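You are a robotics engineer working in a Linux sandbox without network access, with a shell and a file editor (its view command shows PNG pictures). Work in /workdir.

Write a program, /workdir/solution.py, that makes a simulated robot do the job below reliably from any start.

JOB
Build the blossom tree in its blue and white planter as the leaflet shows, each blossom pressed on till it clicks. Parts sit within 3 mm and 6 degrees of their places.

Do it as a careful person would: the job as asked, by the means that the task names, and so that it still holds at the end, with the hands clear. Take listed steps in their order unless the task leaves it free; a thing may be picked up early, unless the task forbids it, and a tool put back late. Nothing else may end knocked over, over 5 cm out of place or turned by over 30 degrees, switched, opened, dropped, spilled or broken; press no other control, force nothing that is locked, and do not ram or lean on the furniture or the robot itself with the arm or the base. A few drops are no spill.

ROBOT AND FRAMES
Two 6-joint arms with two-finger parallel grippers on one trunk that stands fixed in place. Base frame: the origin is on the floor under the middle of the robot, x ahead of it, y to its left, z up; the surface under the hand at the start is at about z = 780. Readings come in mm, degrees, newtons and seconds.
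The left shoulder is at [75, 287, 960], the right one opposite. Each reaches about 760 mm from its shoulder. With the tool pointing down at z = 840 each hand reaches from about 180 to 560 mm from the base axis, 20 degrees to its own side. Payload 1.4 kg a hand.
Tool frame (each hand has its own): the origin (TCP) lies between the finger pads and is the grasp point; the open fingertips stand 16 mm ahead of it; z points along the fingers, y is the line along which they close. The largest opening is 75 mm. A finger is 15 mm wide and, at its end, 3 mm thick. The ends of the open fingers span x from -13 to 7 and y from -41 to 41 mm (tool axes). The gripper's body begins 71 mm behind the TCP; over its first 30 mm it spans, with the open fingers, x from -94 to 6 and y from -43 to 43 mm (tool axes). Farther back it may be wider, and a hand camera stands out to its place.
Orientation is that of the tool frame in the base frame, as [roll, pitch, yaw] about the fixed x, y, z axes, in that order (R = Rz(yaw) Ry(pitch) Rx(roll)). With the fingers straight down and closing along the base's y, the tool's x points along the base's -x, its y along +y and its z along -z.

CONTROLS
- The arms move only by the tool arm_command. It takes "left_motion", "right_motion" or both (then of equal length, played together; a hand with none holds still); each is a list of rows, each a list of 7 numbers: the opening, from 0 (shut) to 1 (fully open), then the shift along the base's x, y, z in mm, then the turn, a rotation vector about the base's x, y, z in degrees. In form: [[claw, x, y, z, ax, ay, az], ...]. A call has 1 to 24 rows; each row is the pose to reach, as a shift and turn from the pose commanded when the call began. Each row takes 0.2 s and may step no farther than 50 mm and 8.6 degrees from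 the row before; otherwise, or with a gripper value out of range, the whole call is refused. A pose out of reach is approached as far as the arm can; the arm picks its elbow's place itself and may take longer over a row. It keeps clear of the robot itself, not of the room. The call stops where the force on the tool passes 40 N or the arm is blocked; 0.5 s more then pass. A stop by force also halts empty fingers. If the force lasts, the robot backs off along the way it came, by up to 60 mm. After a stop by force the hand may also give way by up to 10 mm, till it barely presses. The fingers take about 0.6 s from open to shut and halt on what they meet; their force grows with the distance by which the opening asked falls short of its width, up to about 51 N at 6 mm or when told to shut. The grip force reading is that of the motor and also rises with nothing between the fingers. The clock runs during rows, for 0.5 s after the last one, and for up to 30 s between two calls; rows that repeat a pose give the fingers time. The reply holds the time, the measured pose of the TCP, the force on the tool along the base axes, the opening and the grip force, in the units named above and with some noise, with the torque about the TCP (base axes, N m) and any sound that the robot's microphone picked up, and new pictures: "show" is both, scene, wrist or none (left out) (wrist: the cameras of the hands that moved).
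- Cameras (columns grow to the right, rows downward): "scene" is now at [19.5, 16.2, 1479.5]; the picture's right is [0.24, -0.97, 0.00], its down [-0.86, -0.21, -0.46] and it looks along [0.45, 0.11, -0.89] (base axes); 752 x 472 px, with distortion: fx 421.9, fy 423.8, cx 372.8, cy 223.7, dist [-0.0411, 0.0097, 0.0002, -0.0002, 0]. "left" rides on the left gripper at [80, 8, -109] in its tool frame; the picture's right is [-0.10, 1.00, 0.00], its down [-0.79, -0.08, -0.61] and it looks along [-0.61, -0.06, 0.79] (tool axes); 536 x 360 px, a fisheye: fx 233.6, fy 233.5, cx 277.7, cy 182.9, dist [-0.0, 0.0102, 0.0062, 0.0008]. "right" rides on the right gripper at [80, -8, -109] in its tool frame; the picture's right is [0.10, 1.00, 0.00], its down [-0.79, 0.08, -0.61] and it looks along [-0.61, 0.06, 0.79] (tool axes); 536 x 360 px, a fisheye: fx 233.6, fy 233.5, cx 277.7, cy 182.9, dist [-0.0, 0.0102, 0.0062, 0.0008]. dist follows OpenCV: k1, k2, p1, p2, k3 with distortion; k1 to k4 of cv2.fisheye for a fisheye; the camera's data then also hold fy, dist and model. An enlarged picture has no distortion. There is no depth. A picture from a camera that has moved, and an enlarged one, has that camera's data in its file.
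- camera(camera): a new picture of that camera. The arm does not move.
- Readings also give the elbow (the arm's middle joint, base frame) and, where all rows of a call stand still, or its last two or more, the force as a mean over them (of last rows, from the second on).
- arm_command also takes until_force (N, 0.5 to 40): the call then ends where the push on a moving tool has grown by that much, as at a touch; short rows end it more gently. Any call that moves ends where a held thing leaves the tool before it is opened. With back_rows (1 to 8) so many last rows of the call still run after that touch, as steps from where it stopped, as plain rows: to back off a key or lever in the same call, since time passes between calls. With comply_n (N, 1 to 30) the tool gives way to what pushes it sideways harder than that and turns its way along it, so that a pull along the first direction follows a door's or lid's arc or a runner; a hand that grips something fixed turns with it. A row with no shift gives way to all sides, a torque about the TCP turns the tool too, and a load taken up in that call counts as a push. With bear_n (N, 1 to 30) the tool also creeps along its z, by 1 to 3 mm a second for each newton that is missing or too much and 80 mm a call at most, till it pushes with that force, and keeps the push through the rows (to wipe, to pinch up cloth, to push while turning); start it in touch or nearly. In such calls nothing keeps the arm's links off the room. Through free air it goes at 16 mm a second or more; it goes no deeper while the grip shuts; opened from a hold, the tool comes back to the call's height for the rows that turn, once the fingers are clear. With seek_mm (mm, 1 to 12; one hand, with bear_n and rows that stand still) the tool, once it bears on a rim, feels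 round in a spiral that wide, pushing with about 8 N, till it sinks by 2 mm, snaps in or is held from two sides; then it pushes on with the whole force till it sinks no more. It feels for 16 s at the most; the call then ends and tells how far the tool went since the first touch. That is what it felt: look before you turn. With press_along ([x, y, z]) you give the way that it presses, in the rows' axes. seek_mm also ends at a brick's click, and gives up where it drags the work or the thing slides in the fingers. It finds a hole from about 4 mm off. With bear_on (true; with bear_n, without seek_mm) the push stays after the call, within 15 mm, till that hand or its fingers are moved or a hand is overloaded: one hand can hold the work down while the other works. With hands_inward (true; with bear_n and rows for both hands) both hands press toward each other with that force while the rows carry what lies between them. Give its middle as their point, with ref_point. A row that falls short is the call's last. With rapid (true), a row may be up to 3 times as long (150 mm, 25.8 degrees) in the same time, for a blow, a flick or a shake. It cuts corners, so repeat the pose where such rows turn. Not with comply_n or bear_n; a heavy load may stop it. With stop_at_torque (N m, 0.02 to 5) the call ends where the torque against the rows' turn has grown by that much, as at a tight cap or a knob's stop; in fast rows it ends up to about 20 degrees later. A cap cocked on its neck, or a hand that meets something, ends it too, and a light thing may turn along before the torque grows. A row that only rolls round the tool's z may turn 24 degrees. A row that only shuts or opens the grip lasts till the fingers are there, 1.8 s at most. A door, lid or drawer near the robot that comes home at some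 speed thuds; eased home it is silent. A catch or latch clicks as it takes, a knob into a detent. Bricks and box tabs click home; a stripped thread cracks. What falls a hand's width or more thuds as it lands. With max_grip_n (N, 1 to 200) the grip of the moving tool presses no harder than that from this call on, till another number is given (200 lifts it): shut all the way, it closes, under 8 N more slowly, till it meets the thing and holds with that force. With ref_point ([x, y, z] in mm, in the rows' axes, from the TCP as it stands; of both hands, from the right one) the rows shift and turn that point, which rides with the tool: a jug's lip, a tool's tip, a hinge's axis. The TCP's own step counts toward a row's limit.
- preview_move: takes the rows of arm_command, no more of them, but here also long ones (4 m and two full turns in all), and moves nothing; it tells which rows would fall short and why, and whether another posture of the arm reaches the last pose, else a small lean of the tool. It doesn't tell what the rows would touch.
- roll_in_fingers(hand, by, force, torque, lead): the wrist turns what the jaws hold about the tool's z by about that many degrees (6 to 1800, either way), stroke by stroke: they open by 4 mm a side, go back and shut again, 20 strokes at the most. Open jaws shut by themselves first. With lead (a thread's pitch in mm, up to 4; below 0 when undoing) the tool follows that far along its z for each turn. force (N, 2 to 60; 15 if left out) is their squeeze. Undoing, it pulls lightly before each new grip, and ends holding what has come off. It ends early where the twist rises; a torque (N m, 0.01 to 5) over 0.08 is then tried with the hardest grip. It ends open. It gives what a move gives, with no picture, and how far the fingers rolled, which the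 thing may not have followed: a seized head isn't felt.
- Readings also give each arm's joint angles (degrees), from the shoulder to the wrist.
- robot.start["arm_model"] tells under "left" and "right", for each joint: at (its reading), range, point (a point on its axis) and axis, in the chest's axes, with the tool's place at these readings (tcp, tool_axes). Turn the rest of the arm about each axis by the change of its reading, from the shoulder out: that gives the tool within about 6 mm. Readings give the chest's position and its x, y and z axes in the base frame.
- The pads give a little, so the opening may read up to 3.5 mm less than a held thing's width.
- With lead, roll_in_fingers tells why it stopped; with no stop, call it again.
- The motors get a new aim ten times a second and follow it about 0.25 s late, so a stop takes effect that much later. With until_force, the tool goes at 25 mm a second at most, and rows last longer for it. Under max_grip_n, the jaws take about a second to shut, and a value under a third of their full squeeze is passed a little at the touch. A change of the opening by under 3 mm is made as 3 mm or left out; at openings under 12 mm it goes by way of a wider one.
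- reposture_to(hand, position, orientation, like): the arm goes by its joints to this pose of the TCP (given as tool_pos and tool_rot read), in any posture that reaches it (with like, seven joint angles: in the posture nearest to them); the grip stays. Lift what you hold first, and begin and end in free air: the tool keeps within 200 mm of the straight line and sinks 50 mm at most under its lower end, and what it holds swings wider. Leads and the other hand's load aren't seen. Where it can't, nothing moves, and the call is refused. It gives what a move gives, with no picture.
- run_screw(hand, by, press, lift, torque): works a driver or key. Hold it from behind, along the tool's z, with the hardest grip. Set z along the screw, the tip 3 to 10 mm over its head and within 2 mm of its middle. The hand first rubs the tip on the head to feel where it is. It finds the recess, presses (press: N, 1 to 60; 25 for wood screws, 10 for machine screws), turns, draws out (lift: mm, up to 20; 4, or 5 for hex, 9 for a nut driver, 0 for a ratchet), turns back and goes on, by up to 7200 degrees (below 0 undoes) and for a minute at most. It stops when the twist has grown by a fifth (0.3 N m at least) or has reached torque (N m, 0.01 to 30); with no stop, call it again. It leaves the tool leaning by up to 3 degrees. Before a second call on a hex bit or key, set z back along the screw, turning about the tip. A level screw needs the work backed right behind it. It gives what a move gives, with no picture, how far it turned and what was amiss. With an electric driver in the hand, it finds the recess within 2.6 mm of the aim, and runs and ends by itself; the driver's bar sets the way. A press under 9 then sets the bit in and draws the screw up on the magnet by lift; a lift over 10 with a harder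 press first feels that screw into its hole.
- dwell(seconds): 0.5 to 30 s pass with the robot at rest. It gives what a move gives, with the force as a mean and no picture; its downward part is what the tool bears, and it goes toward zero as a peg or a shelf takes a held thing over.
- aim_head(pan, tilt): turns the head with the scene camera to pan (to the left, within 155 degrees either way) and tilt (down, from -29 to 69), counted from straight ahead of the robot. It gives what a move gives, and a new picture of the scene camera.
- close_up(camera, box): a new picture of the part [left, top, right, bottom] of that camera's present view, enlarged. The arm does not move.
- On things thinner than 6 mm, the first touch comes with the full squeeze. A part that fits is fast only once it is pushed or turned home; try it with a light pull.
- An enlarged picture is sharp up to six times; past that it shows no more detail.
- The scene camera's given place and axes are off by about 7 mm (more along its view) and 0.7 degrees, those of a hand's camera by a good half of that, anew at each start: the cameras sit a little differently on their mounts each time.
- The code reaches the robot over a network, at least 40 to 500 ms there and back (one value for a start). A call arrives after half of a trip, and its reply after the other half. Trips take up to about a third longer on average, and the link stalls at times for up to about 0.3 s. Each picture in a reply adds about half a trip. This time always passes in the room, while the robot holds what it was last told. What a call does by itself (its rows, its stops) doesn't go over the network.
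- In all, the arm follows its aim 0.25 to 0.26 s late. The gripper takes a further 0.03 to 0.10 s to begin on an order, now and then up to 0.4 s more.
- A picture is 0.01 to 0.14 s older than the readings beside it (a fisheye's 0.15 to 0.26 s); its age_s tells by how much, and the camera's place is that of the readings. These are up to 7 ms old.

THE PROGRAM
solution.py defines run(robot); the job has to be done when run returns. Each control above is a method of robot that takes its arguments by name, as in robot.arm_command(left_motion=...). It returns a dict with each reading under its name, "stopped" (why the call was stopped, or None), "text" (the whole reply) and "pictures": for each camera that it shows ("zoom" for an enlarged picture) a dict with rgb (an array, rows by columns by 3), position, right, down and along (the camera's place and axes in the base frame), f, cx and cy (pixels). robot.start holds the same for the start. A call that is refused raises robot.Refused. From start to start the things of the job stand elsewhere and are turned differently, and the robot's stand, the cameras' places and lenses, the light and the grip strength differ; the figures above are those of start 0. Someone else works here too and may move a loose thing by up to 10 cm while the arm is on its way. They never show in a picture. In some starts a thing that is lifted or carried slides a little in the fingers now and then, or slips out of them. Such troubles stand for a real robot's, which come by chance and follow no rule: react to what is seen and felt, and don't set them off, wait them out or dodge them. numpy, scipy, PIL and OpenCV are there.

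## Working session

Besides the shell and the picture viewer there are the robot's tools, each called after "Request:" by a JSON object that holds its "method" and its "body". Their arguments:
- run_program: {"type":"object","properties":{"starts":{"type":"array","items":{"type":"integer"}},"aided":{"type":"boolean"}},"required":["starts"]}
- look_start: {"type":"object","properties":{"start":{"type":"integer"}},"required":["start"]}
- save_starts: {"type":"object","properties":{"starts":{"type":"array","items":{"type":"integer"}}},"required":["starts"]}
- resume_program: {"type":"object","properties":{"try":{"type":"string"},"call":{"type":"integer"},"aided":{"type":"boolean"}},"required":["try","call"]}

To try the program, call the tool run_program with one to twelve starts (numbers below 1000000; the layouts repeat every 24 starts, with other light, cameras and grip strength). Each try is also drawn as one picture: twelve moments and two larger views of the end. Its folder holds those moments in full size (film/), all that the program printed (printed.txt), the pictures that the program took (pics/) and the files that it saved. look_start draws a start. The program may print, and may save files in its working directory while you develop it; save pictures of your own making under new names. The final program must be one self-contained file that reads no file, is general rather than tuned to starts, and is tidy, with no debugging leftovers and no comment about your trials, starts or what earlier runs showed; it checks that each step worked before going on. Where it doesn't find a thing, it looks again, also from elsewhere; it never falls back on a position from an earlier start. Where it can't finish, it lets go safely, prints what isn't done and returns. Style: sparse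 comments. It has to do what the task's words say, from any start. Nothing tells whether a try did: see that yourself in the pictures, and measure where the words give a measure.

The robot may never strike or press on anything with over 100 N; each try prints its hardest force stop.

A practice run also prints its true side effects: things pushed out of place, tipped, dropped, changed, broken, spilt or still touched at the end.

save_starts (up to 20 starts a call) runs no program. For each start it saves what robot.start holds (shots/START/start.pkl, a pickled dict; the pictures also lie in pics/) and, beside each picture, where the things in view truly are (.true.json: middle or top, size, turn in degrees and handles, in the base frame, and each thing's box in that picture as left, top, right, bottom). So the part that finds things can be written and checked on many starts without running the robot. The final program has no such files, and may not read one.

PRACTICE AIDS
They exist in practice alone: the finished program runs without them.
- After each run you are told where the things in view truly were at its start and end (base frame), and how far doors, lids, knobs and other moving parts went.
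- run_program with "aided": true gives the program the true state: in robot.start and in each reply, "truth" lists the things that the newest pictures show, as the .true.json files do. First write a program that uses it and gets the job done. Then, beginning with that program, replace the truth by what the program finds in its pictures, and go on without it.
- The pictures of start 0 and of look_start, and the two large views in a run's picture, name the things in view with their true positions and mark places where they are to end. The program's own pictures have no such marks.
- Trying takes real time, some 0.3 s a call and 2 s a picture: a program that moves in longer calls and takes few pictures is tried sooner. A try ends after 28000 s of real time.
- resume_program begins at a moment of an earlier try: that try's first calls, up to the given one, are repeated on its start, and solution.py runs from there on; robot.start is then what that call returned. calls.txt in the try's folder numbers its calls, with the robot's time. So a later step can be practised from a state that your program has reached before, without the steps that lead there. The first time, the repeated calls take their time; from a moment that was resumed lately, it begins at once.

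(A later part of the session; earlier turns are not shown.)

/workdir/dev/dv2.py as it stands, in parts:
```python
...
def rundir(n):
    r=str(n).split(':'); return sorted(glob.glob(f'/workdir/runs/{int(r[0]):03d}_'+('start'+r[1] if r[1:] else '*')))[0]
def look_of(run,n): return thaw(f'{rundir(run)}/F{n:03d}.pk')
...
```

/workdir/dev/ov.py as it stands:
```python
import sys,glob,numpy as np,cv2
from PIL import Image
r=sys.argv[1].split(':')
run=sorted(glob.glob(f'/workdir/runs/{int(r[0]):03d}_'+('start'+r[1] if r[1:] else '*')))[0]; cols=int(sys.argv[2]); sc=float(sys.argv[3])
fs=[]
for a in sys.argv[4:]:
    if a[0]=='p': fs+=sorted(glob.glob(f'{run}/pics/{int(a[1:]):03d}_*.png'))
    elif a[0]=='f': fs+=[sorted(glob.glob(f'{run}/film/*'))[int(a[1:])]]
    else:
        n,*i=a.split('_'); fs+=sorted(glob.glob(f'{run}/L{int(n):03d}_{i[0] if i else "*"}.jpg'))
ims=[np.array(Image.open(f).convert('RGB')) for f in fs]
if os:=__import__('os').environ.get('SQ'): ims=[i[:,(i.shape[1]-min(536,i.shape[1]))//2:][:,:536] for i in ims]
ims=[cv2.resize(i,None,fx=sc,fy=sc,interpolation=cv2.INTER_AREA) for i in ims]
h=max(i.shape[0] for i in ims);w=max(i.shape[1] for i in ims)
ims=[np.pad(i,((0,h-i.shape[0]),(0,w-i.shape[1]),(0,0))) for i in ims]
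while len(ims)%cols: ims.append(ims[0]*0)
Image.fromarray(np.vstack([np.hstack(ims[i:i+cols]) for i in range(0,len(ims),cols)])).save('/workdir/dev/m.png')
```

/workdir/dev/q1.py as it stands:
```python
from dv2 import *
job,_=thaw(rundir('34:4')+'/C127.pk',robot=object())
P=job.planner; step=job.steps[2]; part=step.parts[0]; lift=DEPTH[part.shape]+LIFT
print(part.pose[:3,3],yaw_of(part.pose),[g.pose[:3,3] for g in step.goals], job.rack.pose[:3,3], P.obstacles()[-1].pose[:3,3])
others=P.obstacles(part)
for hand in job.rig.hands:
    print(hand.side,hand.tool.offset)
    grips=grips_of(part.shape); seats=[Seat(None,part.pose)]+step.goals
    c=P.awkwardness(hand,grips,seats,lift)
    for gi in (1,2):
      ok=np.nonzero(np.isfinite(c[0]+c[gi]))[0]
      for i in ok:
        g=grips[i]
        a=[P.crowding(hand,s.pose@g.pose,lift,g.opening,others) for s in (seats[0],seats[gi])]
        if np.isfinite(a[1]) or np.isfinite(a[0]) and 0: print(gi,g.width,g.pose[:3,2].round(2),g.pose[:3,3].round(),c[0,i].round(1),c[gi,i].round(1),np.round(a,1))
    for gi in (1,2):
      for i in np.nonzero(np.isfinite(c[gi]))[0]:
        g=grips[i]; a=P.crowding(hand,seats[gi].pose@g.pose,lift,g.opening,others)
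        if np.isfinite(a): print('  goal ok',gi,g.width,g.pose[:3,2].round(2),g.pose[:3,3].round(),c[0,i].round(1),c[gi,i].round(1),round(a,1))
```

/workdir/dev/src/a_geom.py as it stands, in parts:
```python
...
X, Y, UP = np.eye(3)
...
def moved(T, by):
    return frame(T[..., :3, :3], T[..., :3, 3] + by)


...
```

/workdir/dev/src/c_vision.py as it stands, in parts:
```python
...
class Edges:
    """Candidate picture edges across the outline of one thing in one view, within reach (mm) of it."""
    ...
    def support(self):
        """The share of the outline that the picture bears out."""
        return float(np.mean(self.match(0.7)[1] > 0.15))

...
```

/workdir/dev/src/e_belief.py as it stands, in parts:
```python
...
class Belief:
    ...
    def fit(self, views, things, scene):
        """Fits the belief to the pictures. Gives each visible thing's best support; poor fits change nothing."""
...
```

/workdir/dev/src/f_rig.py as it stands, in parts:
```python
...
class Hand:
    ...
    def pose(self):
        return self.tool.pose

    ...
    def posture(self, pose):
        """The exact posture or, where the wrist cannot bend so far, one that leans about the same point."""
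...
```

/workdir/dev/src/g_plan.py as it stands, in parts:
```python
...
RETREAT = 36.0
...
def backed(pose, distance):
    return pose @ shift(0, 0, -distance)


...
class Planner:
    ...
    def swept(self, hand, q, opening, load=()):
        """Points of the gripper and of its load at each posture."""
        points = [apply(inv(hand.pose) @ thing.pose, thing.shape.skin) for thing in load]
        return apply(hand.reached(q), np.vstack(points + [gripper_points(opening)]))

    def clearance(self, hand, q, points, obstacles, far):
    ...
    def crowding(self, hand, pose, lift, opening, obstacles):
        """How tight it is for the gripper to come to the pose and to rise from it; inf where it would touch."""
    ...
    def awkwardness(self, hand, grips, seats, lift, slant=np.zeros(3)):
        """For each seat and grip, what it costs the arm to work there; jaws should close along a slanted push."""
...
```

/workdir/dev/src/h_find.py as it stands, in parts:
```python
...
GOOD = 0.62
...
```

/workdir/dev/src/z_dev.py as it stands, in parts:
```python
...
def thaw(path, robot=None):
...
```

```bash
cd /workdir/dev; cat src/b_parts.py; cat >> q1.py <<'E'
print('----')
hand=job.rig.hands[0]
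c=P.awkwardness(hand,grips,seats,lift)
for gi in (1,2):
  for i in np.nonzero(np.isfinite(c[gi]))[0]:
    g=grips[i]; pose=seats[gi].pose@g.pose
    q = hand.posture(np.array([pose, backed(pose, 15), backed(pose, RETREAT), moved(pose, lift * UP)]))
    pts=P.swept(hand,q,g.opening)
    fr=[(round(P.clearance(hand,q,pts,[o],14),1),o.name) for o in others]
    if min(fr)[0]>-3: print(gi,g.width,g.pose[:3,2].round(2),g.pose[:3,3].round(),c[0,i].round(1),c[gi,i].round(1),min(fr),q[0].round())
print('right at rack')
hand=job.rig.hands[1]
c=P.awkwardness(hand,grips,seats,lift)
for i in np.nonzero(np.isfinite(c[0]+c[1]))[0]:
    g=grips[i]; pose=seats[0].pose@g.pose
    if np.isfinite(P.crowding(hand,seats[1].pose@g.pose,lift,g.opening,others)):
        q = hand.posture(np.array([pose, backed(pose, 15), backed(pose, RETREAT), moved(pose, lift * UP)]))
        pts=P.swept(hand,q,g.opening)
        print(g.width,g.pose[:3,2].round(2),sorted((round(P.clearance(hand,q,pts,[o],14),1),o.name) for o in others)[:2],pts[...,2].min().round())
E
python3 q1.py | sed -n '/----/,$p' | head -60
```

```text
# ---------------------------------------------------------------- models of the parts and of the gripper

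def twig_ends(pins):
    return [lathe(x, y, [(z - 7.1, 3.0), (z - 3.0, 5.2), (z, 5.2)]) for x, y, z in pins]


def pin_pieces(pins):
    return [lathe(x, y, [(z, 2.0), (z + 5.2, 2.0), (z + 6.7, 1.6), (z + 7.7, 0.7)]) for x, y, z in pins]


def socket_piece(x, y, z):
    return np.vstack([box((-7.6, -7.6, -16.6), (7.6, 7.6, 0)), box((-5, -5, -23.7), (5, 5, -16.6))]) + (x, y, z)


def branch_shape(main, twig, pins):
    stub = lathe(0, 0, [(0, 7.6), (16.5, 6.9)])
    return Shape(brown=[stub] + limb(*main) + limb(*twig) + twig_ends(pins), gold=pin_pieces(pins),
                 plain=[box((-4, -4, -BRANCH_PEG), (4, 4, 0))])


def finger_shape(side):
    sections = [(16, -1.9, 3.4, 0.2, 2.1, 0.5, 0.4, 1, 1), (13, -6.1, 7, 0, 3.6, 1.1, 1.4, 1.9, 2),
                (0, -18.3, 6.3, 0.1, 6, 3, 1.4, 3.4, 4.6), (-18, -35.1, 6.1, 1.3, 11.6, 3.7, 1.9, 4.1, 8.6),
                (-40, -58.4, 5.1, 2.4, 21.8, 5.8, 1.7, 8, 18.2), (-62, -61, 6.1, 3.2, 29.1, 5, 3.1, 20, 23.6)]
    rings = [np.array([[x0, y0, z], [x1, y0, z], [x0 + c0, y1, z], [x1 - c1, y1, z], [x0, y0 + e0, z], [x1, y0 + e1, z]])
             for z, x0, x1, y0, y1, c0, c1, e0, e1 in sections]
    pieces = [np.vstack(pair) * (1, side, 1) for pair in zip(rings, rings[1:])]
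    return Shape(5.0, 0.6, black=pieces[:-1], plain=[pieces[-1], box((-96, 4, -66), (-55, 35, -41)) * (1, side, 1)])


SOIL, RIM, MOSS = 46.0, 52.0, 8.0
TRUNK_PEG, BRANCH_PEG, PIN = 28.0, 15.5, 7.7
RACK_TOP, BOARD_TOP = 38.0, 8.0
HOLE, SLOT, STONE = vec(-25, 0, 0), vec(42, -27, 0), vec(14.8, 9.4, 0)
SOCKETS = [vec(-46, 0, 55.5), vec(64, 0, 83.8)]
TRUNK_PINS = [vec(-18, 0, 122.2), vec(28, 0, 140.2)]
LONG_PINS = [vec(-72, 0, 36), vec(-26, -20, 48)]
SHORT_PINS = [vec(48.2, 3.8, 34), vec(8.2, -32.2, 33.8)]
STEM = [(0.7, 0, 10, 12.6), (-2.9, 0, 28.2, 11.5), (7.4, 0, 53.7, 9.7), (20, 0, 80.6, 7.7), (19.1, 0, 108, 5.9),
        (28.2, 0, 134.7, 3.9)]
TRUNK_ARMS = [[(-4.8, 0, 22.2, 7.9), (-27.1, 0, 26.4, 6.7), (-46.1, 0, 33.1, 5.5)],
              [(8.9, 0, 52, 6.9), (37.1, 0, 54.4, 6.3), (64.5, 0, 61.3, 5.5)]]
TRUNK_TWIG = [(21.6, 0, 93.5, 5.1), (-3.9, 0, 103.3, 3.8), (-18, 0, 116.5, 3)]
LONG_LIMB = [(3.8, 0, 11.4, 6.1), (-22.1, 0, 24.1, 5.2), (-48.9, 3.8, 22.3, 4.3), (-72.1, -0.3, 30.2, 3.5)]
SHORT_LIMB = [(-4.1, -0.5, 11.5, 6.3), (24.6, 4, 21.2, 4.7), (48.3, 3.8, 28.1, 3.5)]
LONG_TWIG = [(-21.8, 1.4, 23.2, 5.3), (-24.2, -12, 31, 3.5), (-26, -20.1, 42.3, 3)]
SHORT_TWIG = [(2.5, 0.1, 13.4, 4.4), (6.2, -17.9, 18.7, 3.8), (8.3, -32.3, 27.7, 3)]

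PLANTER = Shape(
    8.0,
    blue=[box((*low, RIM - 4.8), (*high, RIM)) for low, high in (
        ((-77, -52), (77, -42.6)), ((-77, 42.6), (77, 52)), ((-77, -52), (-67.3, 52)), ((67.3, -52), (77, 52)))],
    plain=[box((-75, -50, 0), (75, 50, SOIL - 1))])
PLATE = Shape(
    8.0,
    green=[box((*low, 0), (*high, MOSS)) for low, high in (
        ((-66, -41), (-33.5, 41)), ((-16.5, -22.8), (66, 41)), ((-66, 8.5), (66, 41)), ((-66, -41), (26.3, -8.5)),
        ((-66, -41), (66, -31.2)), ((57.7, -41), (66, 41)), ((-66, -22.8), (66, -8.5)))],
    grey=[lathe(*STONE[:2], [(MOSS, 12.5), (20, 13.2), (31, 12.6), (37, 10), (41, 4)])])
TRUNK = Shape(
    brown=[lathe(0, 0, [(0, 18.1), (13.3, 13.1)])] + limb(*STEM) + limb(*TRUNK_TWIG) + limb(*TRUNK_ARMS[0]) + limb(*TRUNK_ARMS[1])
    + [socket_piece(*at) for at in SOCKETS] + twig_ends(TRUNK_PINS),
    gold=pin_pieces(TRUNK_PINS), plain=[box((-7, -7, -TRUNK_PEG), (7, 7, 0))])
ENVELOPE = Shape(red=[box((-14, -2.5, 0), (14, 2.5, 56))])
LONG = branch_shape(LONG_LIMB, LONG_TWIG, LONG_PINS)
SHORT = branch_shape(SHORT_LIMB, SHORT_TWIG, SHORT_PINS)
BLOSSOM = Shape(
    4.0,
    yellow=list(apply(spin(72 * np.arange(5)) @ frame(about(Y, -7.7), (9.25, 0, 15.5)), egg((7.37, 6.95, 3.84)))),
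    orange=[egg((4.05, 4.05, 3.2)) + (0, 0, 17.6)], green=[lathe(0, 0, [(0, 5.64), (14, 7.37)])])
RACK = Shape(50.0, plain=[box((-130, -100, 0), (130, 100, 8)), box((-52, 33, 0), (127, 77, RACK_TOP)),
                          box((-57, -67, 0), (62, -23, RACK_TOP)), box((80, 41, 0), (120, 69, 48))])
STAND = Shape(100.0, margin=6.0,
              white=[np.vstack([box((-210, -97, 0), (210, -92, 3)), box((-210, 42, 262), (210, 47, 265))])],
              plain=[np.vstack([box((-210, -92, 0), (210, -84, 1)), box((-210, 45, 260), (210, 53, 262))]),
                     np.vstack([box((-170, -92, 0), (170, 97, 1)), box((-170, 45, 260), (170, 97, 262))]),
                     box((-210, -92, 0), (210, 97, 5))])
BACKDROP = Shape(300.0, plain=[box((0, -900, 0), (400, 900, 72))])

DEPTH = {PLATE: RIM - SOIL, TRUNK: TRUNK_PEG, ENVELOPE: 16.0, LONG: BRANCH_PEG, SHORT: BRANCH_PEG, BLOSSOM: PIN}

# A seated part's play: sideways, up and down, in lean and in yaw.
PLAY = {PLATE: (0.8, 0.4, 0.3, 0.8), TRUNK: (0.5, 0.4, 1.5, 1.5), ENVELOPE: (0.7, 0.6, 3, 1.5), LONG: (0.5, 0.5, 2.5, 2),
        SHORT: (0.5, 0.5, 2.5, 2), BLOSSOM: (0.2, 0.3, 0.7, 3)}

FINGERS = [finger_shape(1), finger_shape(-1)]
PALM = Shape(8.0, plain=[box((-94, -46, -90), (7, 46, -61)), lathe(-44, 0, [(-200, 30), (-88, 30)]),
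                          box((-94, -20, -114), (-60, 20, -85)), box((70, -21, -131), (98, 21, -101))]
             + limb((-20, 0, -120, 10), (80, 0, -117, 12)))
----
1 28 [ 0.    0.94 -0.34] [ 0. -9. 50.] 1.4 1.6 (np.float64(1.0), '') [ 65.  27. 124. -34. 139.  25.]
1 28 [ 0.    0.91 -0.42] [ 0. -9. 51.] 1.4 1.5 (np.float64(-1.2), '') [ 64.  26. 121. -23. 136.  30.]
1 28 [ 0.    0.87 -0.5 ] [ 0. -9. 52.] 1.3 1.5 (np.float64(-2.0), '') [ 63.  25. 117. -13. 133.  33.]
1 28 [ 0.    0.82 -0.57] [ 0. -9. 53.] 1.3 1.4 (np.float64(-1.2), '') [ 62.  25. 112.  -4. 129.  35.]
1 28 [ 0.    0.77 -0.64] [ 0. -8. 53.] 1.1 1.2 (np.float64(1.8), 'trunk') [ 60.  26. 108.   5. 125.  37.]
1 28 [ 0.    0.64 -0.77] [ 0. -7. 55.] 0.7 0.8 (np.float64(-2.4), 'trunk') [ 57.  29.  97.  20. 118.  39.]
1 28 [ 0.    0.5  -0.87] [ 0. -6. 56.] 0.3 0.4 (np.float64(-2.8), 'trunk') [ 55.  34.  86.  34. 110.  40.]
1 28.0 [-0.    0.79 -0.61] [  0. -14.  54.] 2.5 2.6 (np.float64(-0.4), '') [ 61.  25. 111.   1. 128.  37.]
1 28.0 [-0.    0.71 -0.71] [  0. -12.  56.] 2.2 2.2 (np.float64(-1.6), 'trunk') [ 59.  26. 103.  13. 122.  39.]
1 28.0 [-0.    0.61 -0.79] [  0. -11.  57.] 1.9 1.9 (np.float64(-2.6), 'trunk') [ 57.  29.  95.  24. 116.  40.]
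2 28 [-0.   -0.94 -0.34] [ 0.  9. 50.] inf 1.6 (np.float64(1.0), '') [ 65.  27. 124. -34. 139.  25.]
2 28 [-0.   -0.91 -0.42] [ 0.  9. 51.] inf 1.5 (np.float64(-1.2), '') [ 64.  26. 121. -23. 136.  30.]
2 28 [-0.   -0.87 -0.5 ] [ 0.  9. 52.] inf 1.5 (np.float64(-2.0), '') [ 63.  25. 117. -13. 133.  33.]
2 28 [-0.   -0.82 -0.57] [ 0.  9. 53.] inf 1.4 (np.float64(-1.2), '') [ 62.  25. 112.  -4. 129.  35.]
2 28 [-0.   -0.77 -0.64] [ 0.  8. 53.] inf 1.2 (np.float64(1.8), 'trunk') [ 60.  26. 108.   5. 125.  37.]
2 28 [-0.   -0.64 -0.77] [ 0.  7. 55.] inf 0.8 (np.float64(-2.4), 'trunk') [ 57.  29.  97.  20. 118.  39.]
2 28 [-0.   -0.5  -0.87] [ 0.  6. 56.] inf 0.4 (np.float64(-2.8), 'trunk') [ 55.  34.  86.  34. 110.  40.]
2 28.0 [ 0.   -0.79 -0.61] [-0. 14. 54.] inf 2.6 (np.float64(-0.4), '') [ 61.  25. 111.   1. 128.  37.]
2 28.0 [ 0.   -0.71 -0.71] [-0. 12. 56.] inf 2.2 (np.float64(-1.6), 'trunk') [ 59.  26. 103.  13. 122.  39.]
2 28.0 [ 0.   -0.61 -0.79] [-0. 11. 57.] inf 1.9 (np.float64(-2.6), 'trunk') [ 57.  29.  95.  24. 116.  40.]
right at rack
5 [-0.94  0.   -0.34] [(np.float64(-16.2), 'planter'), (np.float64(-11.6), 'moss plate')] 809.0
5 [-0.94  0.   -0.34] [(np.float64(-13.9), 'planter'), (np.float64(-11.3), 'moss plate')] 812.0
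5 [-0.91  0.   -0.42] [(np.float64(-10.6), 'moss plate'), (np.float64(-6.8), 'trunk')] 824.0
5 [-0.94  0.   -0.34] [(np.float64(-13.9), 'planter'), (np.float64(-11.7), 'moss plate')] 811.0
5 [-0.91  0.   -0.42] [(np.float64(-10.5), 'moss plate'), (np.float64(-8.3), 'trunk')] 824.0
5 [-0.87  0.   -0.5 ] [(np.float64(-11.3), 'moss plate'), (np.float64(-8.8), 'trunk')] 836.0
5 [-0.82  0.   -0.57] [(np.float64(-7.9), 'trunk'), (np.float64(-1.6), 'moss plate')] 849.0
5 [-0.77  0.   -0.64] [(np.float64(-8.7), 'trunk'), (np.float64(9.8), 'moss plate')] 859.0
5 [-0.71  0.   -0.71] [(np.float64(-6.5), 'trunk'), (14.0, '')] 860.0
```

```bash
cd /workdir/dev; SQ=1 python3 ov.py 34:4 3 0.7 58_0 61_0 61_1 64_0 67_0 67_1
```

```text
(no output)
```

View /workdir/dev/m.png

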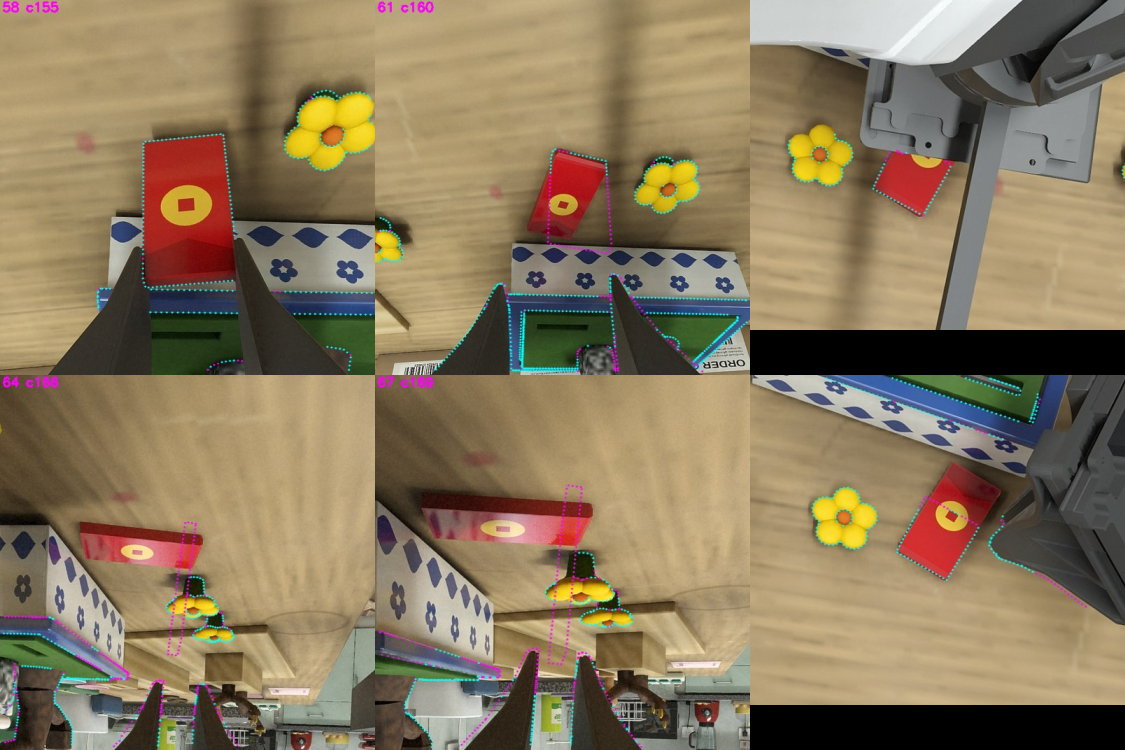

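```bash
cd /workdir/dev; cat src/e_belief.py; cat src/h_find.py
```

```text
# ---------------------------------------------------------------- the belief

class Tool(Body):
    """A hand's true tool frame: the read posture plus each joint's fixed offset and its changing slack."""

    SLACK = 0.35

    def __init__(self, arm):
        super().__init__()
        self.arm, self.read, self.errors = arm, arm.at, np.zeros(12)

    @property
    def offset(self):
        return self.errors[:6] + self.errors[6:]

    def twists(self, point):
        return np.tile(self.arm.twists(self.read + self.offset, point), 2)

    def correct(self, error):
        self.errors = self.errors + error
        self.local = self.arm.tool(self.read + self.offset)


class Belief:
    """A Kalman filter over the poses of bodies. Spreads are in mm and degrees."""

    def __init__(self):
        self.bodies, self.cov = [], np.zeros((0, 0))

    def add(self, body, spread):
        """Takes the body in, or forgets what was known of it."""
        if body.slot is None:
            body.slot = slice(len(self.cov), len(self.cov) + len(spread))
            self.cov = np.pad(self.cov, (0, len(spread)))
            self.bodies.append(body)
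        self.cov[body.slot], self.cov[:, body.slot], body.rest = 0, 0, None
        self.loosen(body, spread)
        return body

    def loosen(self, body, spread):
        """Allows for a chance move of the body; one that rests in a seat stays within the seat's play."""
        noise = np.diag(np.asarray(spread, float))
        if body.rest is not None:
            play = np.repeat(PLAY[body.shape], (2, 1, 2, 1))
            noise = np.diag(np.minimum(spread, play))
            keep = np.sqrt(1 - np.square(noise.diagonal() / play))
            self.fade(body, keep)
            body.correct((1 - keep) * gap(inv(body.local) @ body.rest, np.eye(4)))
        elif not isinstance(body, Tool):
            noise = np.kron(np.eye(2), body.pose[:3, :3].T) @ noise
        self.cov[body.slot, body.slot] += noise @ noise.T

    def fade(self, body, keep):
        self.cov[body.slot] *= keep[:, None]
        self.cov[:, body.slot] *= keep

    def drive(self, tool, posture):
        """Moves a tool to a new reading; a joint's slack is forgotten as that joint travels."""
        travel = np.abs(posture - tool.read)
        keep = np.r_[np.ones(6), np.exp(-travel / 25 - 0.12 * ramp(travel, 0.05, 1.0))]
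        self.fade(tool, keep)
        self.loosen(tool, tool.SLACK * np.sqrt(1 - keep ** 2))
        tool.read = posture
        tool.correct(tool.errors * (keep - 1))

    def sensitivity(self, body, point):
        out = np.zeros((6, len(self.cov)))
        while body is not None:
            if body.slot is not None:
                out[:, body.slot] = body.twists(point)
            body = body.parent
        return out

    def between(self, body, other, point):
        return self.sensitivity(body, point) - self.sensitivity(other, point)

    def doubt(self, body, other, point):
        """Covariance of the point on the body as seen from the other body."""
        rows = self.between(body, other, point)[:3]
        return rows @ self.cov @ rows.T

    def attach(self, body, parent):
        """Lets the body ride on another parent from now on."""
        pose, change = body.pose, np.eye(len(self.cov))
        change[body.slot] = np.linalg.solve(body.twists(pose[:3, 3]), self.between(body, parent, pose[:3, 3]))
        self.cov = change @ self.cov @ change.T
        body.parent, body.local, body.rest = parent, pose if parent is None else inv(parent.pose) @ pose, None

    def correct(self, error):
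        for body in self.bodies:
            body.correct(error[body.slot])

    def observe(self, rows, miss, spread):
        gain = self.cov @ rows.T @ np.linalg.inv(rows @ self.cov @ rows.T + np.diag(np.square(spread)))
        self.cov = self.cov - gain @ rows @ self.cov
        self.correct(gain @ miss)

    def assume(self, body, other, pose, spread):
        """Takes as known that the body has about this pose in the other's frame, within spreads along its axes."""
        base = np.eye(4) if other is None else other.pose
        local = np.kron(np.diag([1, np.degrees(1)]), base[:3, :3].T)
        rows = local @ self.between(body, other, body.pose[:3, 3])
        self.observe(rows, gap(pose, inv(base) @ body.pose), spread)

    def save(self):
        return self.cov.copy(), [dict(vars(body)) for body in self.bodies]

    def restore(self, saved):
        self.cov = saved[0].copy()
        for body, state in zip(self.bodies, saved[1]):
            vars(body).update(state)

    def align(self, view, group, scene):
        """Brings a doubtful group of things near its place in the picture."""
        point = np.mean([thing.middle for thing in group], 0)
        rows = view.slopes(point).T @ self.between(group[0], view, point)[:3]
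        doubt, scale = np.sqrt(np.linalg.eigvalsh(rows @ self.cov @ rows.T)[-1]), view.scale(point)
        if doubt > 1.2 * scale:
            miss, score = find_shift(view, group, scene, min(3.5 * doubt, 45 * scale))
            if score > 0.2:
                self.observe(rows, miss, [max(1.5 * scale, 1.5)] * 2)

    def refine(self, pairs, scene):
        total, cov = np.zeros(len(self.cov)), self.cov
        for reach, width in ((6, 3), (3.5, 1.5), (2, 0.7), (1.5, 0.4)):
            edges = [e for e in (Edges(view, thing, scene, reach) for view, thing in pairs) if e.count >= 8]
            for _ in range(3):
                matrix, vector = np.zeros_like(cov), np.zeros_like(total)
                for e in edges:
                    rows = self.between(e.thing, e.view, e.thing.middle)
                    a, b = e.evidence(width)
                    matrix += rows.T @ a @ rows
                    vector += rows.T @ b
                cov = np.linalg.solve(np.eye(len(cov)) + self.cov @ matrix, self.cov)
                step = cov @ (vector + matrix @ total) - total
                self.correct(step)
                total += step
        self.cov = (cov + cov.T) / 2
        return {(e.view, e.thing): e.support() for e in edges}

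    def fit(self, views, things, scene):
        """Fits the belief to the pictures. Gives each visible thing's best support; poor fits change nothing."""
        pairs = [(view, thing) for view in views for thing in things if len(outline(view, thing, scene)[0]) >= 6]
        saved, result = self.save(), {thing: 0.0 for _, thing in pairs}
        while pairs:
            for view, root in dict.fromkeys((view, thing.root) for view, thing in pairs):
                self.align(view, [t for v, t in pairs if v is view and t.root is root], scene)
            support = self.refine(pairs, scene)
            pairs = [pair for pair in support if support[pair] >= POOR]
            if len(pairs) == len(support):
                for view, thing in pairs:
                    result[thing] = max(result[thing], support[view, thing])
                break
            self.restore(saved)
        return result


# ---------------------------------------------------------------- finding things

GOOD = 0.62
LOOKOUTS = [(10, 60), (40, 57), (-25, 57), (5, 69)]
ON_RACK = {TRUNK: (-20, 55), ENVELOPE: (100, 55), LONG: (-30, -45), SHORT: (35, -45)}
BLOB_AREA = {PLANTER: (1200, 14000), PLATE: (1500, 16000), TRUNK: (500, 7000), ENVELOPE: (200, 2200),
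             LONG: (150, 2200), SHORT: (150, 2000), BLOSSOM: (90, 3000)}


def bottom(shape, pose):
    return apply(pose, shape.points)[:, 2].min()


@functools.cache
def ways_to_lie(shape):
    """Poses in which the part rests on a level at z = 0, other than upright; the firmest come first."""
    if shape is PLANTER:
        return []
    if shape is BLOSSOM:
        turns = [about(Y, -55), about(Y, 180)]
    else:
        volumes = [ConvexHull(piece).volume for piece in np.split(shape.points, shape.first[1:-1])]
        points = shape.points - np.average(shape.centres, 0, volumes)
        down = np.unique(ConvexHull(points).equations[:, :3].round(4), axis=0)
        height = (points @ down.T).max(0)
        firm = np.array([(points @ unit(ring(d, 0.3, d)).T).max(0).min() for d in down]) - height
        lowest = height <= np.where(down @ down.T > 0.95, height, np.inf).min(1)
        down = [down[i] for i in np.argsort(-firm) if lowest[i] and firm[i] > 0.25 and down[i, 2] > -0.9]
        turns = [about(unit(np.cross(d, -UP)), np.degrees(np.arccos(-d[2]))) for d in down[:4]]
    return [frame(R, -bottom(shape, frame(R)) * UP) for R in turns]


def cocked(local):
    """Poses of a blossom that has tipped on the end of its pin."""
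    return [frame(about(axis, 22) @ local[:3, :3], local[:3, 3] + 3 * UP) for axis in ring(0, 1, sides=6)]


def cover(view, bodies):
    mask = np.zeros(view.rgb.shape[:2], np.uint8)
    for body in bodies:
        local = apply(inv(view.pose) @ body.pose, body.shape.points)
        for piece in np.split(local, body.shape.first[1:-1]):
            if piece[:, 2].min() > 15:
                cv2.fillConvexPoly(mask, cv2.convexHull(view.pixels(piece).round().astype(np.int32)), 1)
    return cv2.dilate(mask, np.ones((5, 5), np.uint8)) > 0


def best_fit(view, thing, pose, scene, reach, maps):
    """Slides the thing on its level, up to reach mm from the pose, to where it suits the picture best."""
    trial = Body(pose, shape=thing.shape)
    middle = trial.middle
    miss, score = find_shift(view, [trial], scene, reach * view.scale(middle), maps)
    return score, moved(pose, view.on_level(view.project(middle) + miss, middle[2]) - middle)


class Finder:
    def __init__(self, rig):
        self.rig, self.belief = rig, rig.belief

    def spots(self, view, thing):
        """Rays' points on the work area with the thing's colour that no known thing explains."""
        shape, rig = thing.shape, self.rig
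        colour = shape.colours[0]
        known = [t for t in rig.scene if not t.rides_on(thing) and (t.shape.colours[0] in (colour, 'white', 'black') or not t.name)]
        mask = ((likeness(view.rgb, colour) > 0.4) & ~cover(view, known)).astype(np.uint8)
        count, labels = cv2.connectedComponents(cv2.dilate(mask, np.ones((3, 3), np.uint8)))
        found = []
        for label in range(1, count):
            uv = np.argwhere((labels == label) & (mask > 0))[:, ::-1]
            point = view.on_level(uv.mean(0), TABLE + (70 if shape is TRUNK else 20))
            area, (least, most) = len(uv) / view.scale(point) ** 2, BLOB_AREA[shape]
            if least < area < most and 130 < point[0] < 720 and abs(point[1]) < 620:
                found.append(point)
        return found

    def guesses(self, view, thing, point, rests, step):
        """Scores and poses of the thing near the point, the best few for each way to rest, best first."""
        shape, maps, found = thing.shape, {}, []
        scene = [body for hand in self.rig.hands for body in hand.bodies]
        for rest in rests:
            fits = []
            for yaw in np.arange(0, 72 if shape is BLOSSOM and abs(rest[2, 2]) > 0.9 else 360, step):
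                pose = spin(yaw) @ rest
                middle = apply(pose, shape.middle)
                pose = moved(pose, view.on_level(view.project(point), middle[2]) - middle)
                fits.append(best_fit(view, thing, pose, scene, 12 + 0.4 * shape.radius, maps))
            found += sorted(fits, key=lambda item: -item[0])[:3]
        return sorted(found, key=lambda item: -item[0])

    def settle(self, thing, pose):
        """Puts the thing into the belief afresh, resting at about this pose."""
        upright = tilt_of(pose) < 1
        height = 0.3 if upright and thing.shape in (PLANTER, PLATE, RACK) else 4
        lean = 0.3 if upright and thing.shape in (PLANTER, PLATE, RACK, BLOSSOM) else 2 if upright else 10
        thing.parent, thing.local = None, pose
        self.belief.add(thing, [12, 12, height, lean, lean, 8])

    def identify(self, view, thing, point, rests):
        """Fits the thing to the picture near the point, in a pose that neither floats nor sinks."""
        saved, trials = self.belief.save(), []
        guesses = self.guesses(view, thing, point, rests, 12)
        for score, pose in guesses:
            if score > max(0.2, (0.8 if trials else 0.5) * guesses[0][0]) and len(trials) < 4:
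                self.settle(thing, pose)
                support = self.belief.fit([view], [thing], self.rig.scene).get(thing, 0)
                if support >= GOOD and abs(bottom(thing.shape, thing.pose) - bottom(thing.shape, pose)) < 10:
                    trials.append((support + find_shift(view, [thing], self.rig.scene, 1)[1], self.belief.save()))
                self.belief.restore(saved)
        if trials:
            self.belief.restore(max(trials, key=lambda trial: trial[0])[1])
        return bool(trials)

    def turn_planter(self, view, planter):
        """The rim looks the same both ways round; the dark hole tells which end is which."""
        marks = HOLE + SOIL * UP + box((-3, -3, 0), (3, 3, 0))
        light = [view.sample(view.project(apply(planter.pose @ spin(a), marks))[None]).mean() for a in (0, 180)]
        if light[1] < light[0]:
            self.settle(planter, planter.pose @ spin(180))
            self.belief.fit([view], [planter], self.rig.scene)
        return min(light) < 0.9 * max(light)

    def level_under(self, view, point, thing):
        """The height of the planter or rack where the ray through the point meets one, else that of the table."""
        eye, level = view.pose[:3, 3], TABLE
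        for other in self.rig.things:
            if other.shape in (PLANTER, PLATE, RACK) and not other.rides_on(thing):
                back = inv(other.pose)
                t = other.shape.hits(apply(back, eye), unit(point - eye)[None] @ back[:3, :3].T).min()
                level = max(level, eye[2] + t * unit(point - eye)[2])
        return level

    def locate(self, thing, camera, whole):
        """Looks for a thing in a camera's whole picture, enlarging each likely spot."""
        rig, shape, spots = self.rig, thing.shape, []
        if shape is STAND:
            return self.locate_stand(thing, whole)
        if thing.slot is None:
            self.belief.add(thing, [1] * 6)
        for point in self.spots(whole, thing):
            rests = [shift(0, 0, TABLE + RACK_TOP)] if shape in ON_RACK else []
            for level in {TABLE, self.level_under(whole, point, thing)} if thing in rig.things else [TABLE]:
                lying = [moved(rest, (level + 2) * UP) for rest in ways_to_lie(shape) if shape is not PLATE or thing in rig.things]
                rests += lying + [shift(0, 0, level + BOARD_TOP / 2 * (shape is BLOSSOM))] * (shape not in ON_RACK)
            score = self.guesses(whole, thing, point, rests, 24)[0][0]
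            spots.append((score - (thing in rig.things) * norm(point - thing.middle) / 1500, point, rests))
        for _, point, rests in sorted(spots, key=lambda spot: -spot[0])[:4]:
            view = rig.zoom(camera, point, 1.2 * shape.radius + 25)
            if view and self.identify(view, thing, point, rests) and (shape is not PLANTER or self.turn_planter(view, thing)):
                if thing not in rig.things:
                    rig.things.append(thing)
                return True
        return False

    def track(self, root, camera):
        """Follows the planter or the rack, with all that is on it, to where it was moved. Gives each part's support."""
        rig, start, maps, found = self.rig, root.local, {}, []
        group = [thing for thing in rig.things if thing.rides_on(root) and thing.shape is not RACK]
        view = group and rig.zoom(camera, root.middle, root.shape.radius + 110)
        if not view:
            return {}
        for yaw in range(-30, 31, 6):
            root.local = start @ spin(yaw)
            middle = np.mean([thing.middle for thing in group], 0)
            miss, score = find_shift(view, group, rig.scene, 125 * view.scale(middle), maps)
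            found.append((score, moved(root.local, view.on_level(view.project(middle) + miss, middle[2]) - middle)))
        root.local = start
        saved = self.belief.save()
        self.settle(root, max(found, key=lambda item: item[0])[1])
        support = rig.look([camera], np.mean([thing.middle for thing in group], 0), root.shape.radius + 30, group)
        best = max(support.values(), default=0)
        if best < GOOD:
            self.belief.restore(saved)
            return dict.fromkeys(group, 0)
        return support | {root: best}

    def recognise(self, thing, seats, camera):
        """Looks whether the thing sits in one of the seats."""
        rig, saved, trials = self.rig, self.belief.save(), []
        for place in {tuple(seat.pose[:3, 3].round()) for seat in seats}:
            view = rig.zoom(camera, vec(*place) + thing.shape.middle * UP, thing.shape.radius + 40)
            for seat in [seat for seat in seats if view and norm(seat.pose[:3, 3] - place) < 1]:
                self.seat(thing, seat)
                support = self.belief.fit([view], [t for t in rig.things if t.rides_on(thing.root)], rig.scene)
                trials.append((support.get(thing, 0), self.belief.save()))
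                self.belief.restore(saved)
        support, state = max(trials, key=lambda trial: trial[0], default=(0, saved))
        self.belief.restore(state if support >= GOOD else saved)
        return support >= GOOD

    def seat(self, thing, seat):
        thing.parent, thing.local = seat.parent, seat.local
        self.belief.add(thing, [1, 1, 2, 3, 3, 3])

    def locate_stand(self, stand, view):
        """The leaflet's stand, from the outline of its sheet."""
        maps = {}

        def best_of(poses, reach):
            return max((best_fit(view, stand, pose, self.rig.scene, reach, maps) for pose in poses), key=lambda f: f[0])

        _, pose = best_of([frame(about(UP, yaw), (x, y, TABLE)) for yaw in (-96, -90, -84)
                           for x in range(280, 581, 60) for y in range(-660, -399, 65)], 50)
        score, stand.local = best_of(pose @ spin(np.arange(-6, 7, 2)), 35)
        if score > 0.22:
            self.rig.things.append(stand)
        return score > 0.22
```

```bash
cd /workdir/dev; sed -n 95,244p src/c_vision.py
```

```text
    def sample(self, uv):
        uv = uv.astype(np.float32)
        return cv2.remap(self.rgb, uv[..., 0], uv[..., 1], cv2.INTER_LINEAR, borderMode=cv2.BORDER_REPLICATE)


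def unhidden(eye, points, scene):
    """Which of the points nothing of the scene hides from the eye."""
    free = np.ones(len(points), bool)
    for other in scene:
        back = inv(other.pose)
        t = other.shape.hits(apply(back, eye), unit(points - eye) @ back[:3, :3].T)
        free &= t.min(1) > norm(points - eye) - 1.5
    return free


def share_seen(eye, points, scene):
    return unhidden(eye, points, scene).sum() / max(len(points), 1)


def likeness(rgb, colour):
    """How much each pixel looks like the colour, from 0 to 1."""
    r, g, b = (rgb[..., i] + 3 for i in range(3))
    rg, gb = (r - g) / (r + g), (g - b) / (g + b)
    if colour == 'blue':
        return ramp((b - r) / (b + r), 0.08, 0.22) * ramp(-gb, 0.03, 0.10)
    if colour == 'green':
        return ramp(-rg, 0.04, 0.13) * ramp(gb, 0.10, 0.22)
    if colour == 'red':
        return ramp(rg, 0.28, 0.42)
    if colour == 'yellow':
        return ramp(gb, 0.42, 0.58) * ramp(rg, -0.03, 0.02) * ramp(rg, 0.34, 0.26)
    if colour == 'orange':
        return ramp(rg, 0.22, 0.32) * ramp(gb, 0.2, 0.35)
    if colour == 'gold':
        return ramp(gb, 0.30, 0.48) * ramp(rg, -0.03, 0.03)
    if colour == 'brown':
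        return ramp(rg - gb, -0.09, -0.02) * ramp(rg, 0.04, 0.09) * ramp(rg, 0.36, 0.28) * ramp(g, 125, 90)
    if colour == 'black':
        return ramp(g, 125, 85) * ramp(np.abs(rg), 0.17, 0.11) * ramp(np.abs(gb), 0.24, 0.16)
    if colour == 'white':
        return ramp(b, 50, 150) * ramp(np.abs(rg), 0.13, 0.08) * ramp(np.abs(gb), 0.18, 0.11)
    return ramp(np.abs(rg), 0.11, 0.06) * ramp(np.abs(gb), 0.19, 0.12)


def outline(view, thing, scene, spacing=6):
    """The thing's visible colour borders: points in its frame, pixels, outward normals and colours."""
    shape = thing.shape
    local = apply(inv(view.pose) @ thing.pose, shape.points)
    flat = view.pixels(local)
    found = [np.zeros((0, 4))]
    for i, colour in enumerate(shape.colours):
        span = slice(shape.first[i], shape.first[i + 1])
        if colour == 'plain' or local[span, 2].min() < 15:
            continue
        a = cv2.convexHull((local[span, :2] / local[span, 2:]).astype(np.float32), returnPoints=False)[:, 0] + span.start
        b = np.roll(a, -1)
        ends = np.r_[0, np.cumsum(norm(flat[b] - flat[a]))]
        at = np.arange(spacing / 2, ends[-1], max(spacing, ends[-1] / 150))
        side = np.searchsorted(ends, at) - 1
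        found.append(np.c_[a[side], b[side], (at - ends[side]) / np.diff(ends)[side], np.full(len(at), i)])
    found = np.vstack(found)
    a, b, piece = found[:, [0, 1, 3]].T.astype(int)
    part = found[:, 2:3]
    point = local[a] * (1 - part) + local[b] * part
    uv = view.pixels(point)
    normal = unit(view.pixels(point + 0.1 * unit(local[b] - local[a])) - uv) @ np.array([[0, -1], [1, 0]])
    colours = shape.colours[piece]
    keep = np.nonzero(view.inside(uv, 4))[0]
    rays, eye = view.rays(uv + 1.5 * normal), view.pose[:3, 3]
    for other in [thing] + [o for o in scene if o is not thing]:
        back = inv(other.pose)
        t = other.shape.hits(apply(back, eye), rays[keep] @ back[:3, :3].T)
        alike = (colours[keep][:, None] == other.shape.colours) | (other is thing and 'black' in colours)
        keep = keep[~((t < norm(point[keep])[:, None] - 1.5) | (alike & np.isfinite(t))).any(1)]
    own = shape.points[a] * (1 - part) + shape.points[b] * part
    return own[keep], uv[keep], normal[keep], colours[keep]


class Edges:
    """Candidate picture edges across the outline of one thing in one view, within reach (mm) of it."""

    def __init__(self, view, thing, scene, reach):
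        self.view, self.thing = view, thing
        self.scale = view.scale(thing.middle)
        self.points, self.uv, self.normal, colours = outline(view, thing, scene, np.clip(2 * self.scale, 3, 6))
        self.count = len(self.uv)
        if not self.count:
            return
        reach = int(np.clip(reach * self.scale, 3, 30))
        t = np.arange(-reach - 4, reach + 5)
        line = self.uv[:, None] + t[:, None] * self.normal[:, None]
        side = self.normal[:, None, ::-1] * [1.5, -1.5]
        rgb = (view.sample(line - side) + view.sample(line) + view.sample(line + side)) / 3
        like = np.zeros(rgb.shape[:2], np.float32)
        for colour in set(colours):
            like[colours == colour] = likeness(rgb[colours == colour], colour)
        step = norm(rgb[:, 2:] - rgb[:, :-2])
        before, here, after = step[:, 2:-4], step[:, 3:-3], step[:, 4:-2]
        inner = (like[:, :-8] + like[:, 1:-7] + like[:, 2:-6]) / 3
        outer = (like[:, 6:-2] + like[:, 7:-1] + like[:, 8:]) / 3
        peak = (here >= before) & (here > after)
        self.score = peak * ramp(here, 4, 30) ** 0.5 * np.clip(inner - outer + 0.25 * inner * ramp(here, 25, 70), 0, 1)
        self.offset = t[4:-4] + np.clip((after - before) / np.maximum(2 * (2 * here - before - after), 1e-6), -0.5, 0.5)

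    def match(self, width):
        """Pixels from each outline point to its best edge within about width (mm), and that edge's weight."""
        now = dot(self.view.project(apply(self.thing.pose, self.points)) - self.uv, self.normal)
        miss = self.offset - now[:, None]
        weight = self.score / (1 + (miss / max(1.0, width * self.scale)) ** 2) ** 2
        best = weight.argmax(1)[:, None]
        return np.take_along_axis(miss, best, 1)[:, 0], np.take_along_axis(weight, best, 1)[:, 0]

    def support(self):
        """The share of the outline that the picture bears out."""
        return float(np.mean(self.match(0.7)[1] > 0.15))

    def evidence(self, width):
        """Information matrix and vector for the thing's twist about its middle, capped by the model's accuracy."""
        miss, weight = self.match(width)
        points = apply(self.thing.pose, self.points)
        slope = rotate(self.view.slopes(points), self.normal)
        rows = np.c_[slope, np.cross(points - self.thing.middle, slope)]
        weighted = rows.T * weight / max(0.6, width * self.scale / 2) ** 2
        floor = np.diag(np.repeat([1, 1 / self.thing.shape.radius], 3) * self.thing.shape.accuracy) ** 2
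        cap = np.linalg.inv(np.eye(6) + weighted @ rows @ floor)
        return cap @ weighted @ rows, cap @ weighted @ miss


def find_shift(view, things, scene, reach, maps=None):
    """The picture shift, up to reach pixels, that best lays the things' outlines on their colours, and its score."""
    step = max(1, int(round(min(reach / 24, 1.2 * view.scale(things[0].middle)))))
    n = int(reach / step) + 1
    maps = {} if maps is None else maps
    total, count = np.zeros((2 * n + 1, 2 * n + 1), np.float32), 0
    for thing in things:
        _, uv, normal, colours = outline(view, thing, scene, max(3, 3 * step))
        for colour in set(colours):
            if (colour, step, n) not in maps:
                small = cv2.resize(view.rgb, None, fx=1 / step, fy=1 / step, interpolation=cv2.INTER_AREA)
                like = cv2.GaussianBlur(likeness(small, colour), (0, 0), 1.0)
                maps[colour, step, n] = cv2.copyMakeBorder(like, *[n + 4] * 4, cv2.BORDER_REPLICATE)
            for sign in (1, -1):
                at = (uv[colours == colour] + 0.5) / step - 0.5 - sign * 1.5 * normal[colours == colour]
                for u, v in np.round(at).astype(int) + 4:
                    total += sign * maps[colour, step, n][v:v + 2 * n + 1, u:u + 2 * n + 1]
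        count += len(uv)
    v, u = np.mgrid[-n:n + 1, -n:n + 1]
    total = total / max(count, 10) * (1 - 0.15 * (u ** 2 + v ** 2) / n ** 2)
    best = np.unravel_index(total.argmax(), total.shape)
    return vec(u[best], v[best]) * step, float(total[best])
```

```bash
cd /workdir/dev; cp -r src old/src_ctx10; cat ed.py; cat > q2.py <<'E'
from dv2 import *
import dv2
# per-view supports in earlier looks
for run in sys.argv[1:]:
    for f in sorted(glob.glob(rundir(run)+'/F*.pk')):
        try: b,views,things,scene=thaw(f)
        except Exception as e: continue
        if len(views)<2: continue
        r=b.fit(views,things,scene)
        for t in things:
            if r.get(t,0)>=GOOD and t.name!='finger':
                es=[Edges(v,t,scene,1.5) for v in views]
                s=[(e.count,round(e.support(),2)) if e.count else (0,0) for e in es]
                if s[0][0]>=15 and s[0][1]<.4: print(run,f[-6:-3],t.name,s,flush=True)
E
(timeout 500 python3 q2.py 34:10 34:4 > /tmp/a.txt 2>&1 & timeout 500 python3 q2.py 34:21 34:14 > /tmp/b.txt 2>&1; wait); cat /tmp/a.txt /tmp/b.txt | cut -c1-90 | awk '{print}' | head -70
```

```text
def sub(f,a,b):
    f='/workdir/dev/src/'+f if '/' not in f else f
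    s=open(f).read(); assert s.count(a)==1,(f,s.count(a),a); open(f,'w').write(s.replace(a,b))
def between(f,a,b,new):
    f='/workdir/dev/src/'+f if '/' not in f else f
    s=open(f).read(); i=s.index(a); j=s.index(b,i+1) if b else len(s); open(f,'w').write(s[:i]+new+s[j:])
34:4 029 planter [(248, 0.38), (285, 0.98)]
Traceback (most recent call last):
  File "/workdir/dev/q2.py", line 9, in <module>
    r=b.fit(views,things,scene)
  File "/workdir/dev/src/e_belief.py", line 149, in fit
    self.align(view, [t for v, t in pairs if v is view and t.root is root], scene)
    ~~~~~~~~~~^^^^^^^^^^^^^^^^^^^^^^^^^^^^^^^^^^^^^^^^^^^^^^^^^^^^^^^^^^^^^^^^^^^^
  File "/workdir/dev/src/e_belief.py", line 121, in align
    miss, score = find_shift(view, group, scene, min(3.5 * doubt, 45 * scale))
                  ~~~~~~~~~~^^^^^^^^^^^^^^^^^^^^^^^^^^^^^^^^^^^^^^^^^^^^^^^^^^
  File "/workdir/dev/src/c_vision.py", line 239, in find_shift
    total += sign * maps[colour, step, n][v:v + 2 * n + 1, u:u + 2 * n + 1]
ValueError: operands could not be broadcast together with shapes (15,15) (10,15) (15,15) 
34:21 022 planter [(38, 0.0), (77, 1.0)]
34:21 035 planter [(50, 0.16), (176, 0.9)]
34:21 045 planter [(256, 0.01), (315, 0.59), (252, 0.98)]
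34:21 045 moss plate [(265, 0.01), (197, 0.72), (210, 0.86)]
34:21 045 trunk [(375, 0.01), (301, 0.87), (296, 0.92)]
34:14 030 short branch [(169, 0.32), (169, 0.33), (116, 0.85)]
```

```bash
cd /workdir/dev; cat > q3.py <<'E'
from dv2 import *
for n in range(29,60):
    b,views,things,scene=look_of('34:4',n)
    print(n,[(v.rgb.shape,v.size,float(v.rgb.mean())>0) for v in views if v.rgb.shape[:2]!=tuple(v.size[::-1]) or v.rgb.mean()==0],end=' ')
E
python3 q3.py; sed -n 55,95p src/c_vision.py; SQ=1 python3 ov.py 34:21 3 0.6 45_0 45_1 45_2 35_0 35_1 22_0
```

```text
29 [] 30 [] 31 [] 32 [] 33 [] 34 [] 35 [] 36 [] 37 [] 38 [] 39 [] 40 [] 41 [] 42 [] 43 [] 44 [] 45 [] 46 [] 47 [] 48 [] 49 [] 50 [] 51 [((472, 752, 3), array([536., 536.]), True)] 52 [] 53 [] 54 [] 55 [] 56 [] 57 [] 58 [] 59 []     def stretch(self, xy):
        k, r2 = self.dist, np.minimum(dot(xy, xy), 3)[..., None]
        if self.fisheye:
            return 1 + r2 * (k[0] + r2 * (k[1] + r2 * (k[2] + r2 * k[3])))
        return 1 if k is None else 1 + r2 * (k[0] + r2 * (k[1] + r2 * k[4]))

    def pixels(self, local):
        if self.fisheye:
            xy = unit(local[..., :2]) * np.arctan2(norm(local[..., :2]), local[..., 2])[..., None]
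        else:
            xy = local[..., :2] / np.maximum(local[..., 2:], 1.0)
        return xy * self.stretch(xy) * self.f + self.centre

    def project(self, points):
        return self.pixels(apply(inv(self.pose), points))

    def slopes(self, points):
        """Change of each point's pixel for a mm along each base axis."""
        points = np.asarray(points)[..., None, :]
        return (self.project(points + 0.1 * np.eye(3)) - self.project(points)) * 10

    def scale(self, point):
        """Pixels per mm at the point."""
        return self.f[0] / norm(point - self.pose[:3, 3])

    def rays(self, uv):
        seen = xy = (np.asarray(uv, float) - self.centre) / self.f
        for _ in range(0 if self.dist is None else 6):
            xy = seen / self.stretch(xy)
        r = norm(xy)[..., None]
        local = np.concatenate([unit(xy) * np.sin(r), np.cos(r)] if self.fisheye else [xy, np.ones_like(r)], -1)
        return unit(local) @ self.pose[:3, :3].T

    def on_level(self, uv, z):
        rays, eye = self.rays(uv), self.pose[:3, 3]
        return eye + rays * (z - eye[2]) / np.minimum(rays[..., 2:], -1e-3)

    def inside(self, uv, margin=0):
        return ((uv >= margin) & (uv <= self.size - 1 - margin)).all(-1)

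    def sample(self, uv):
```

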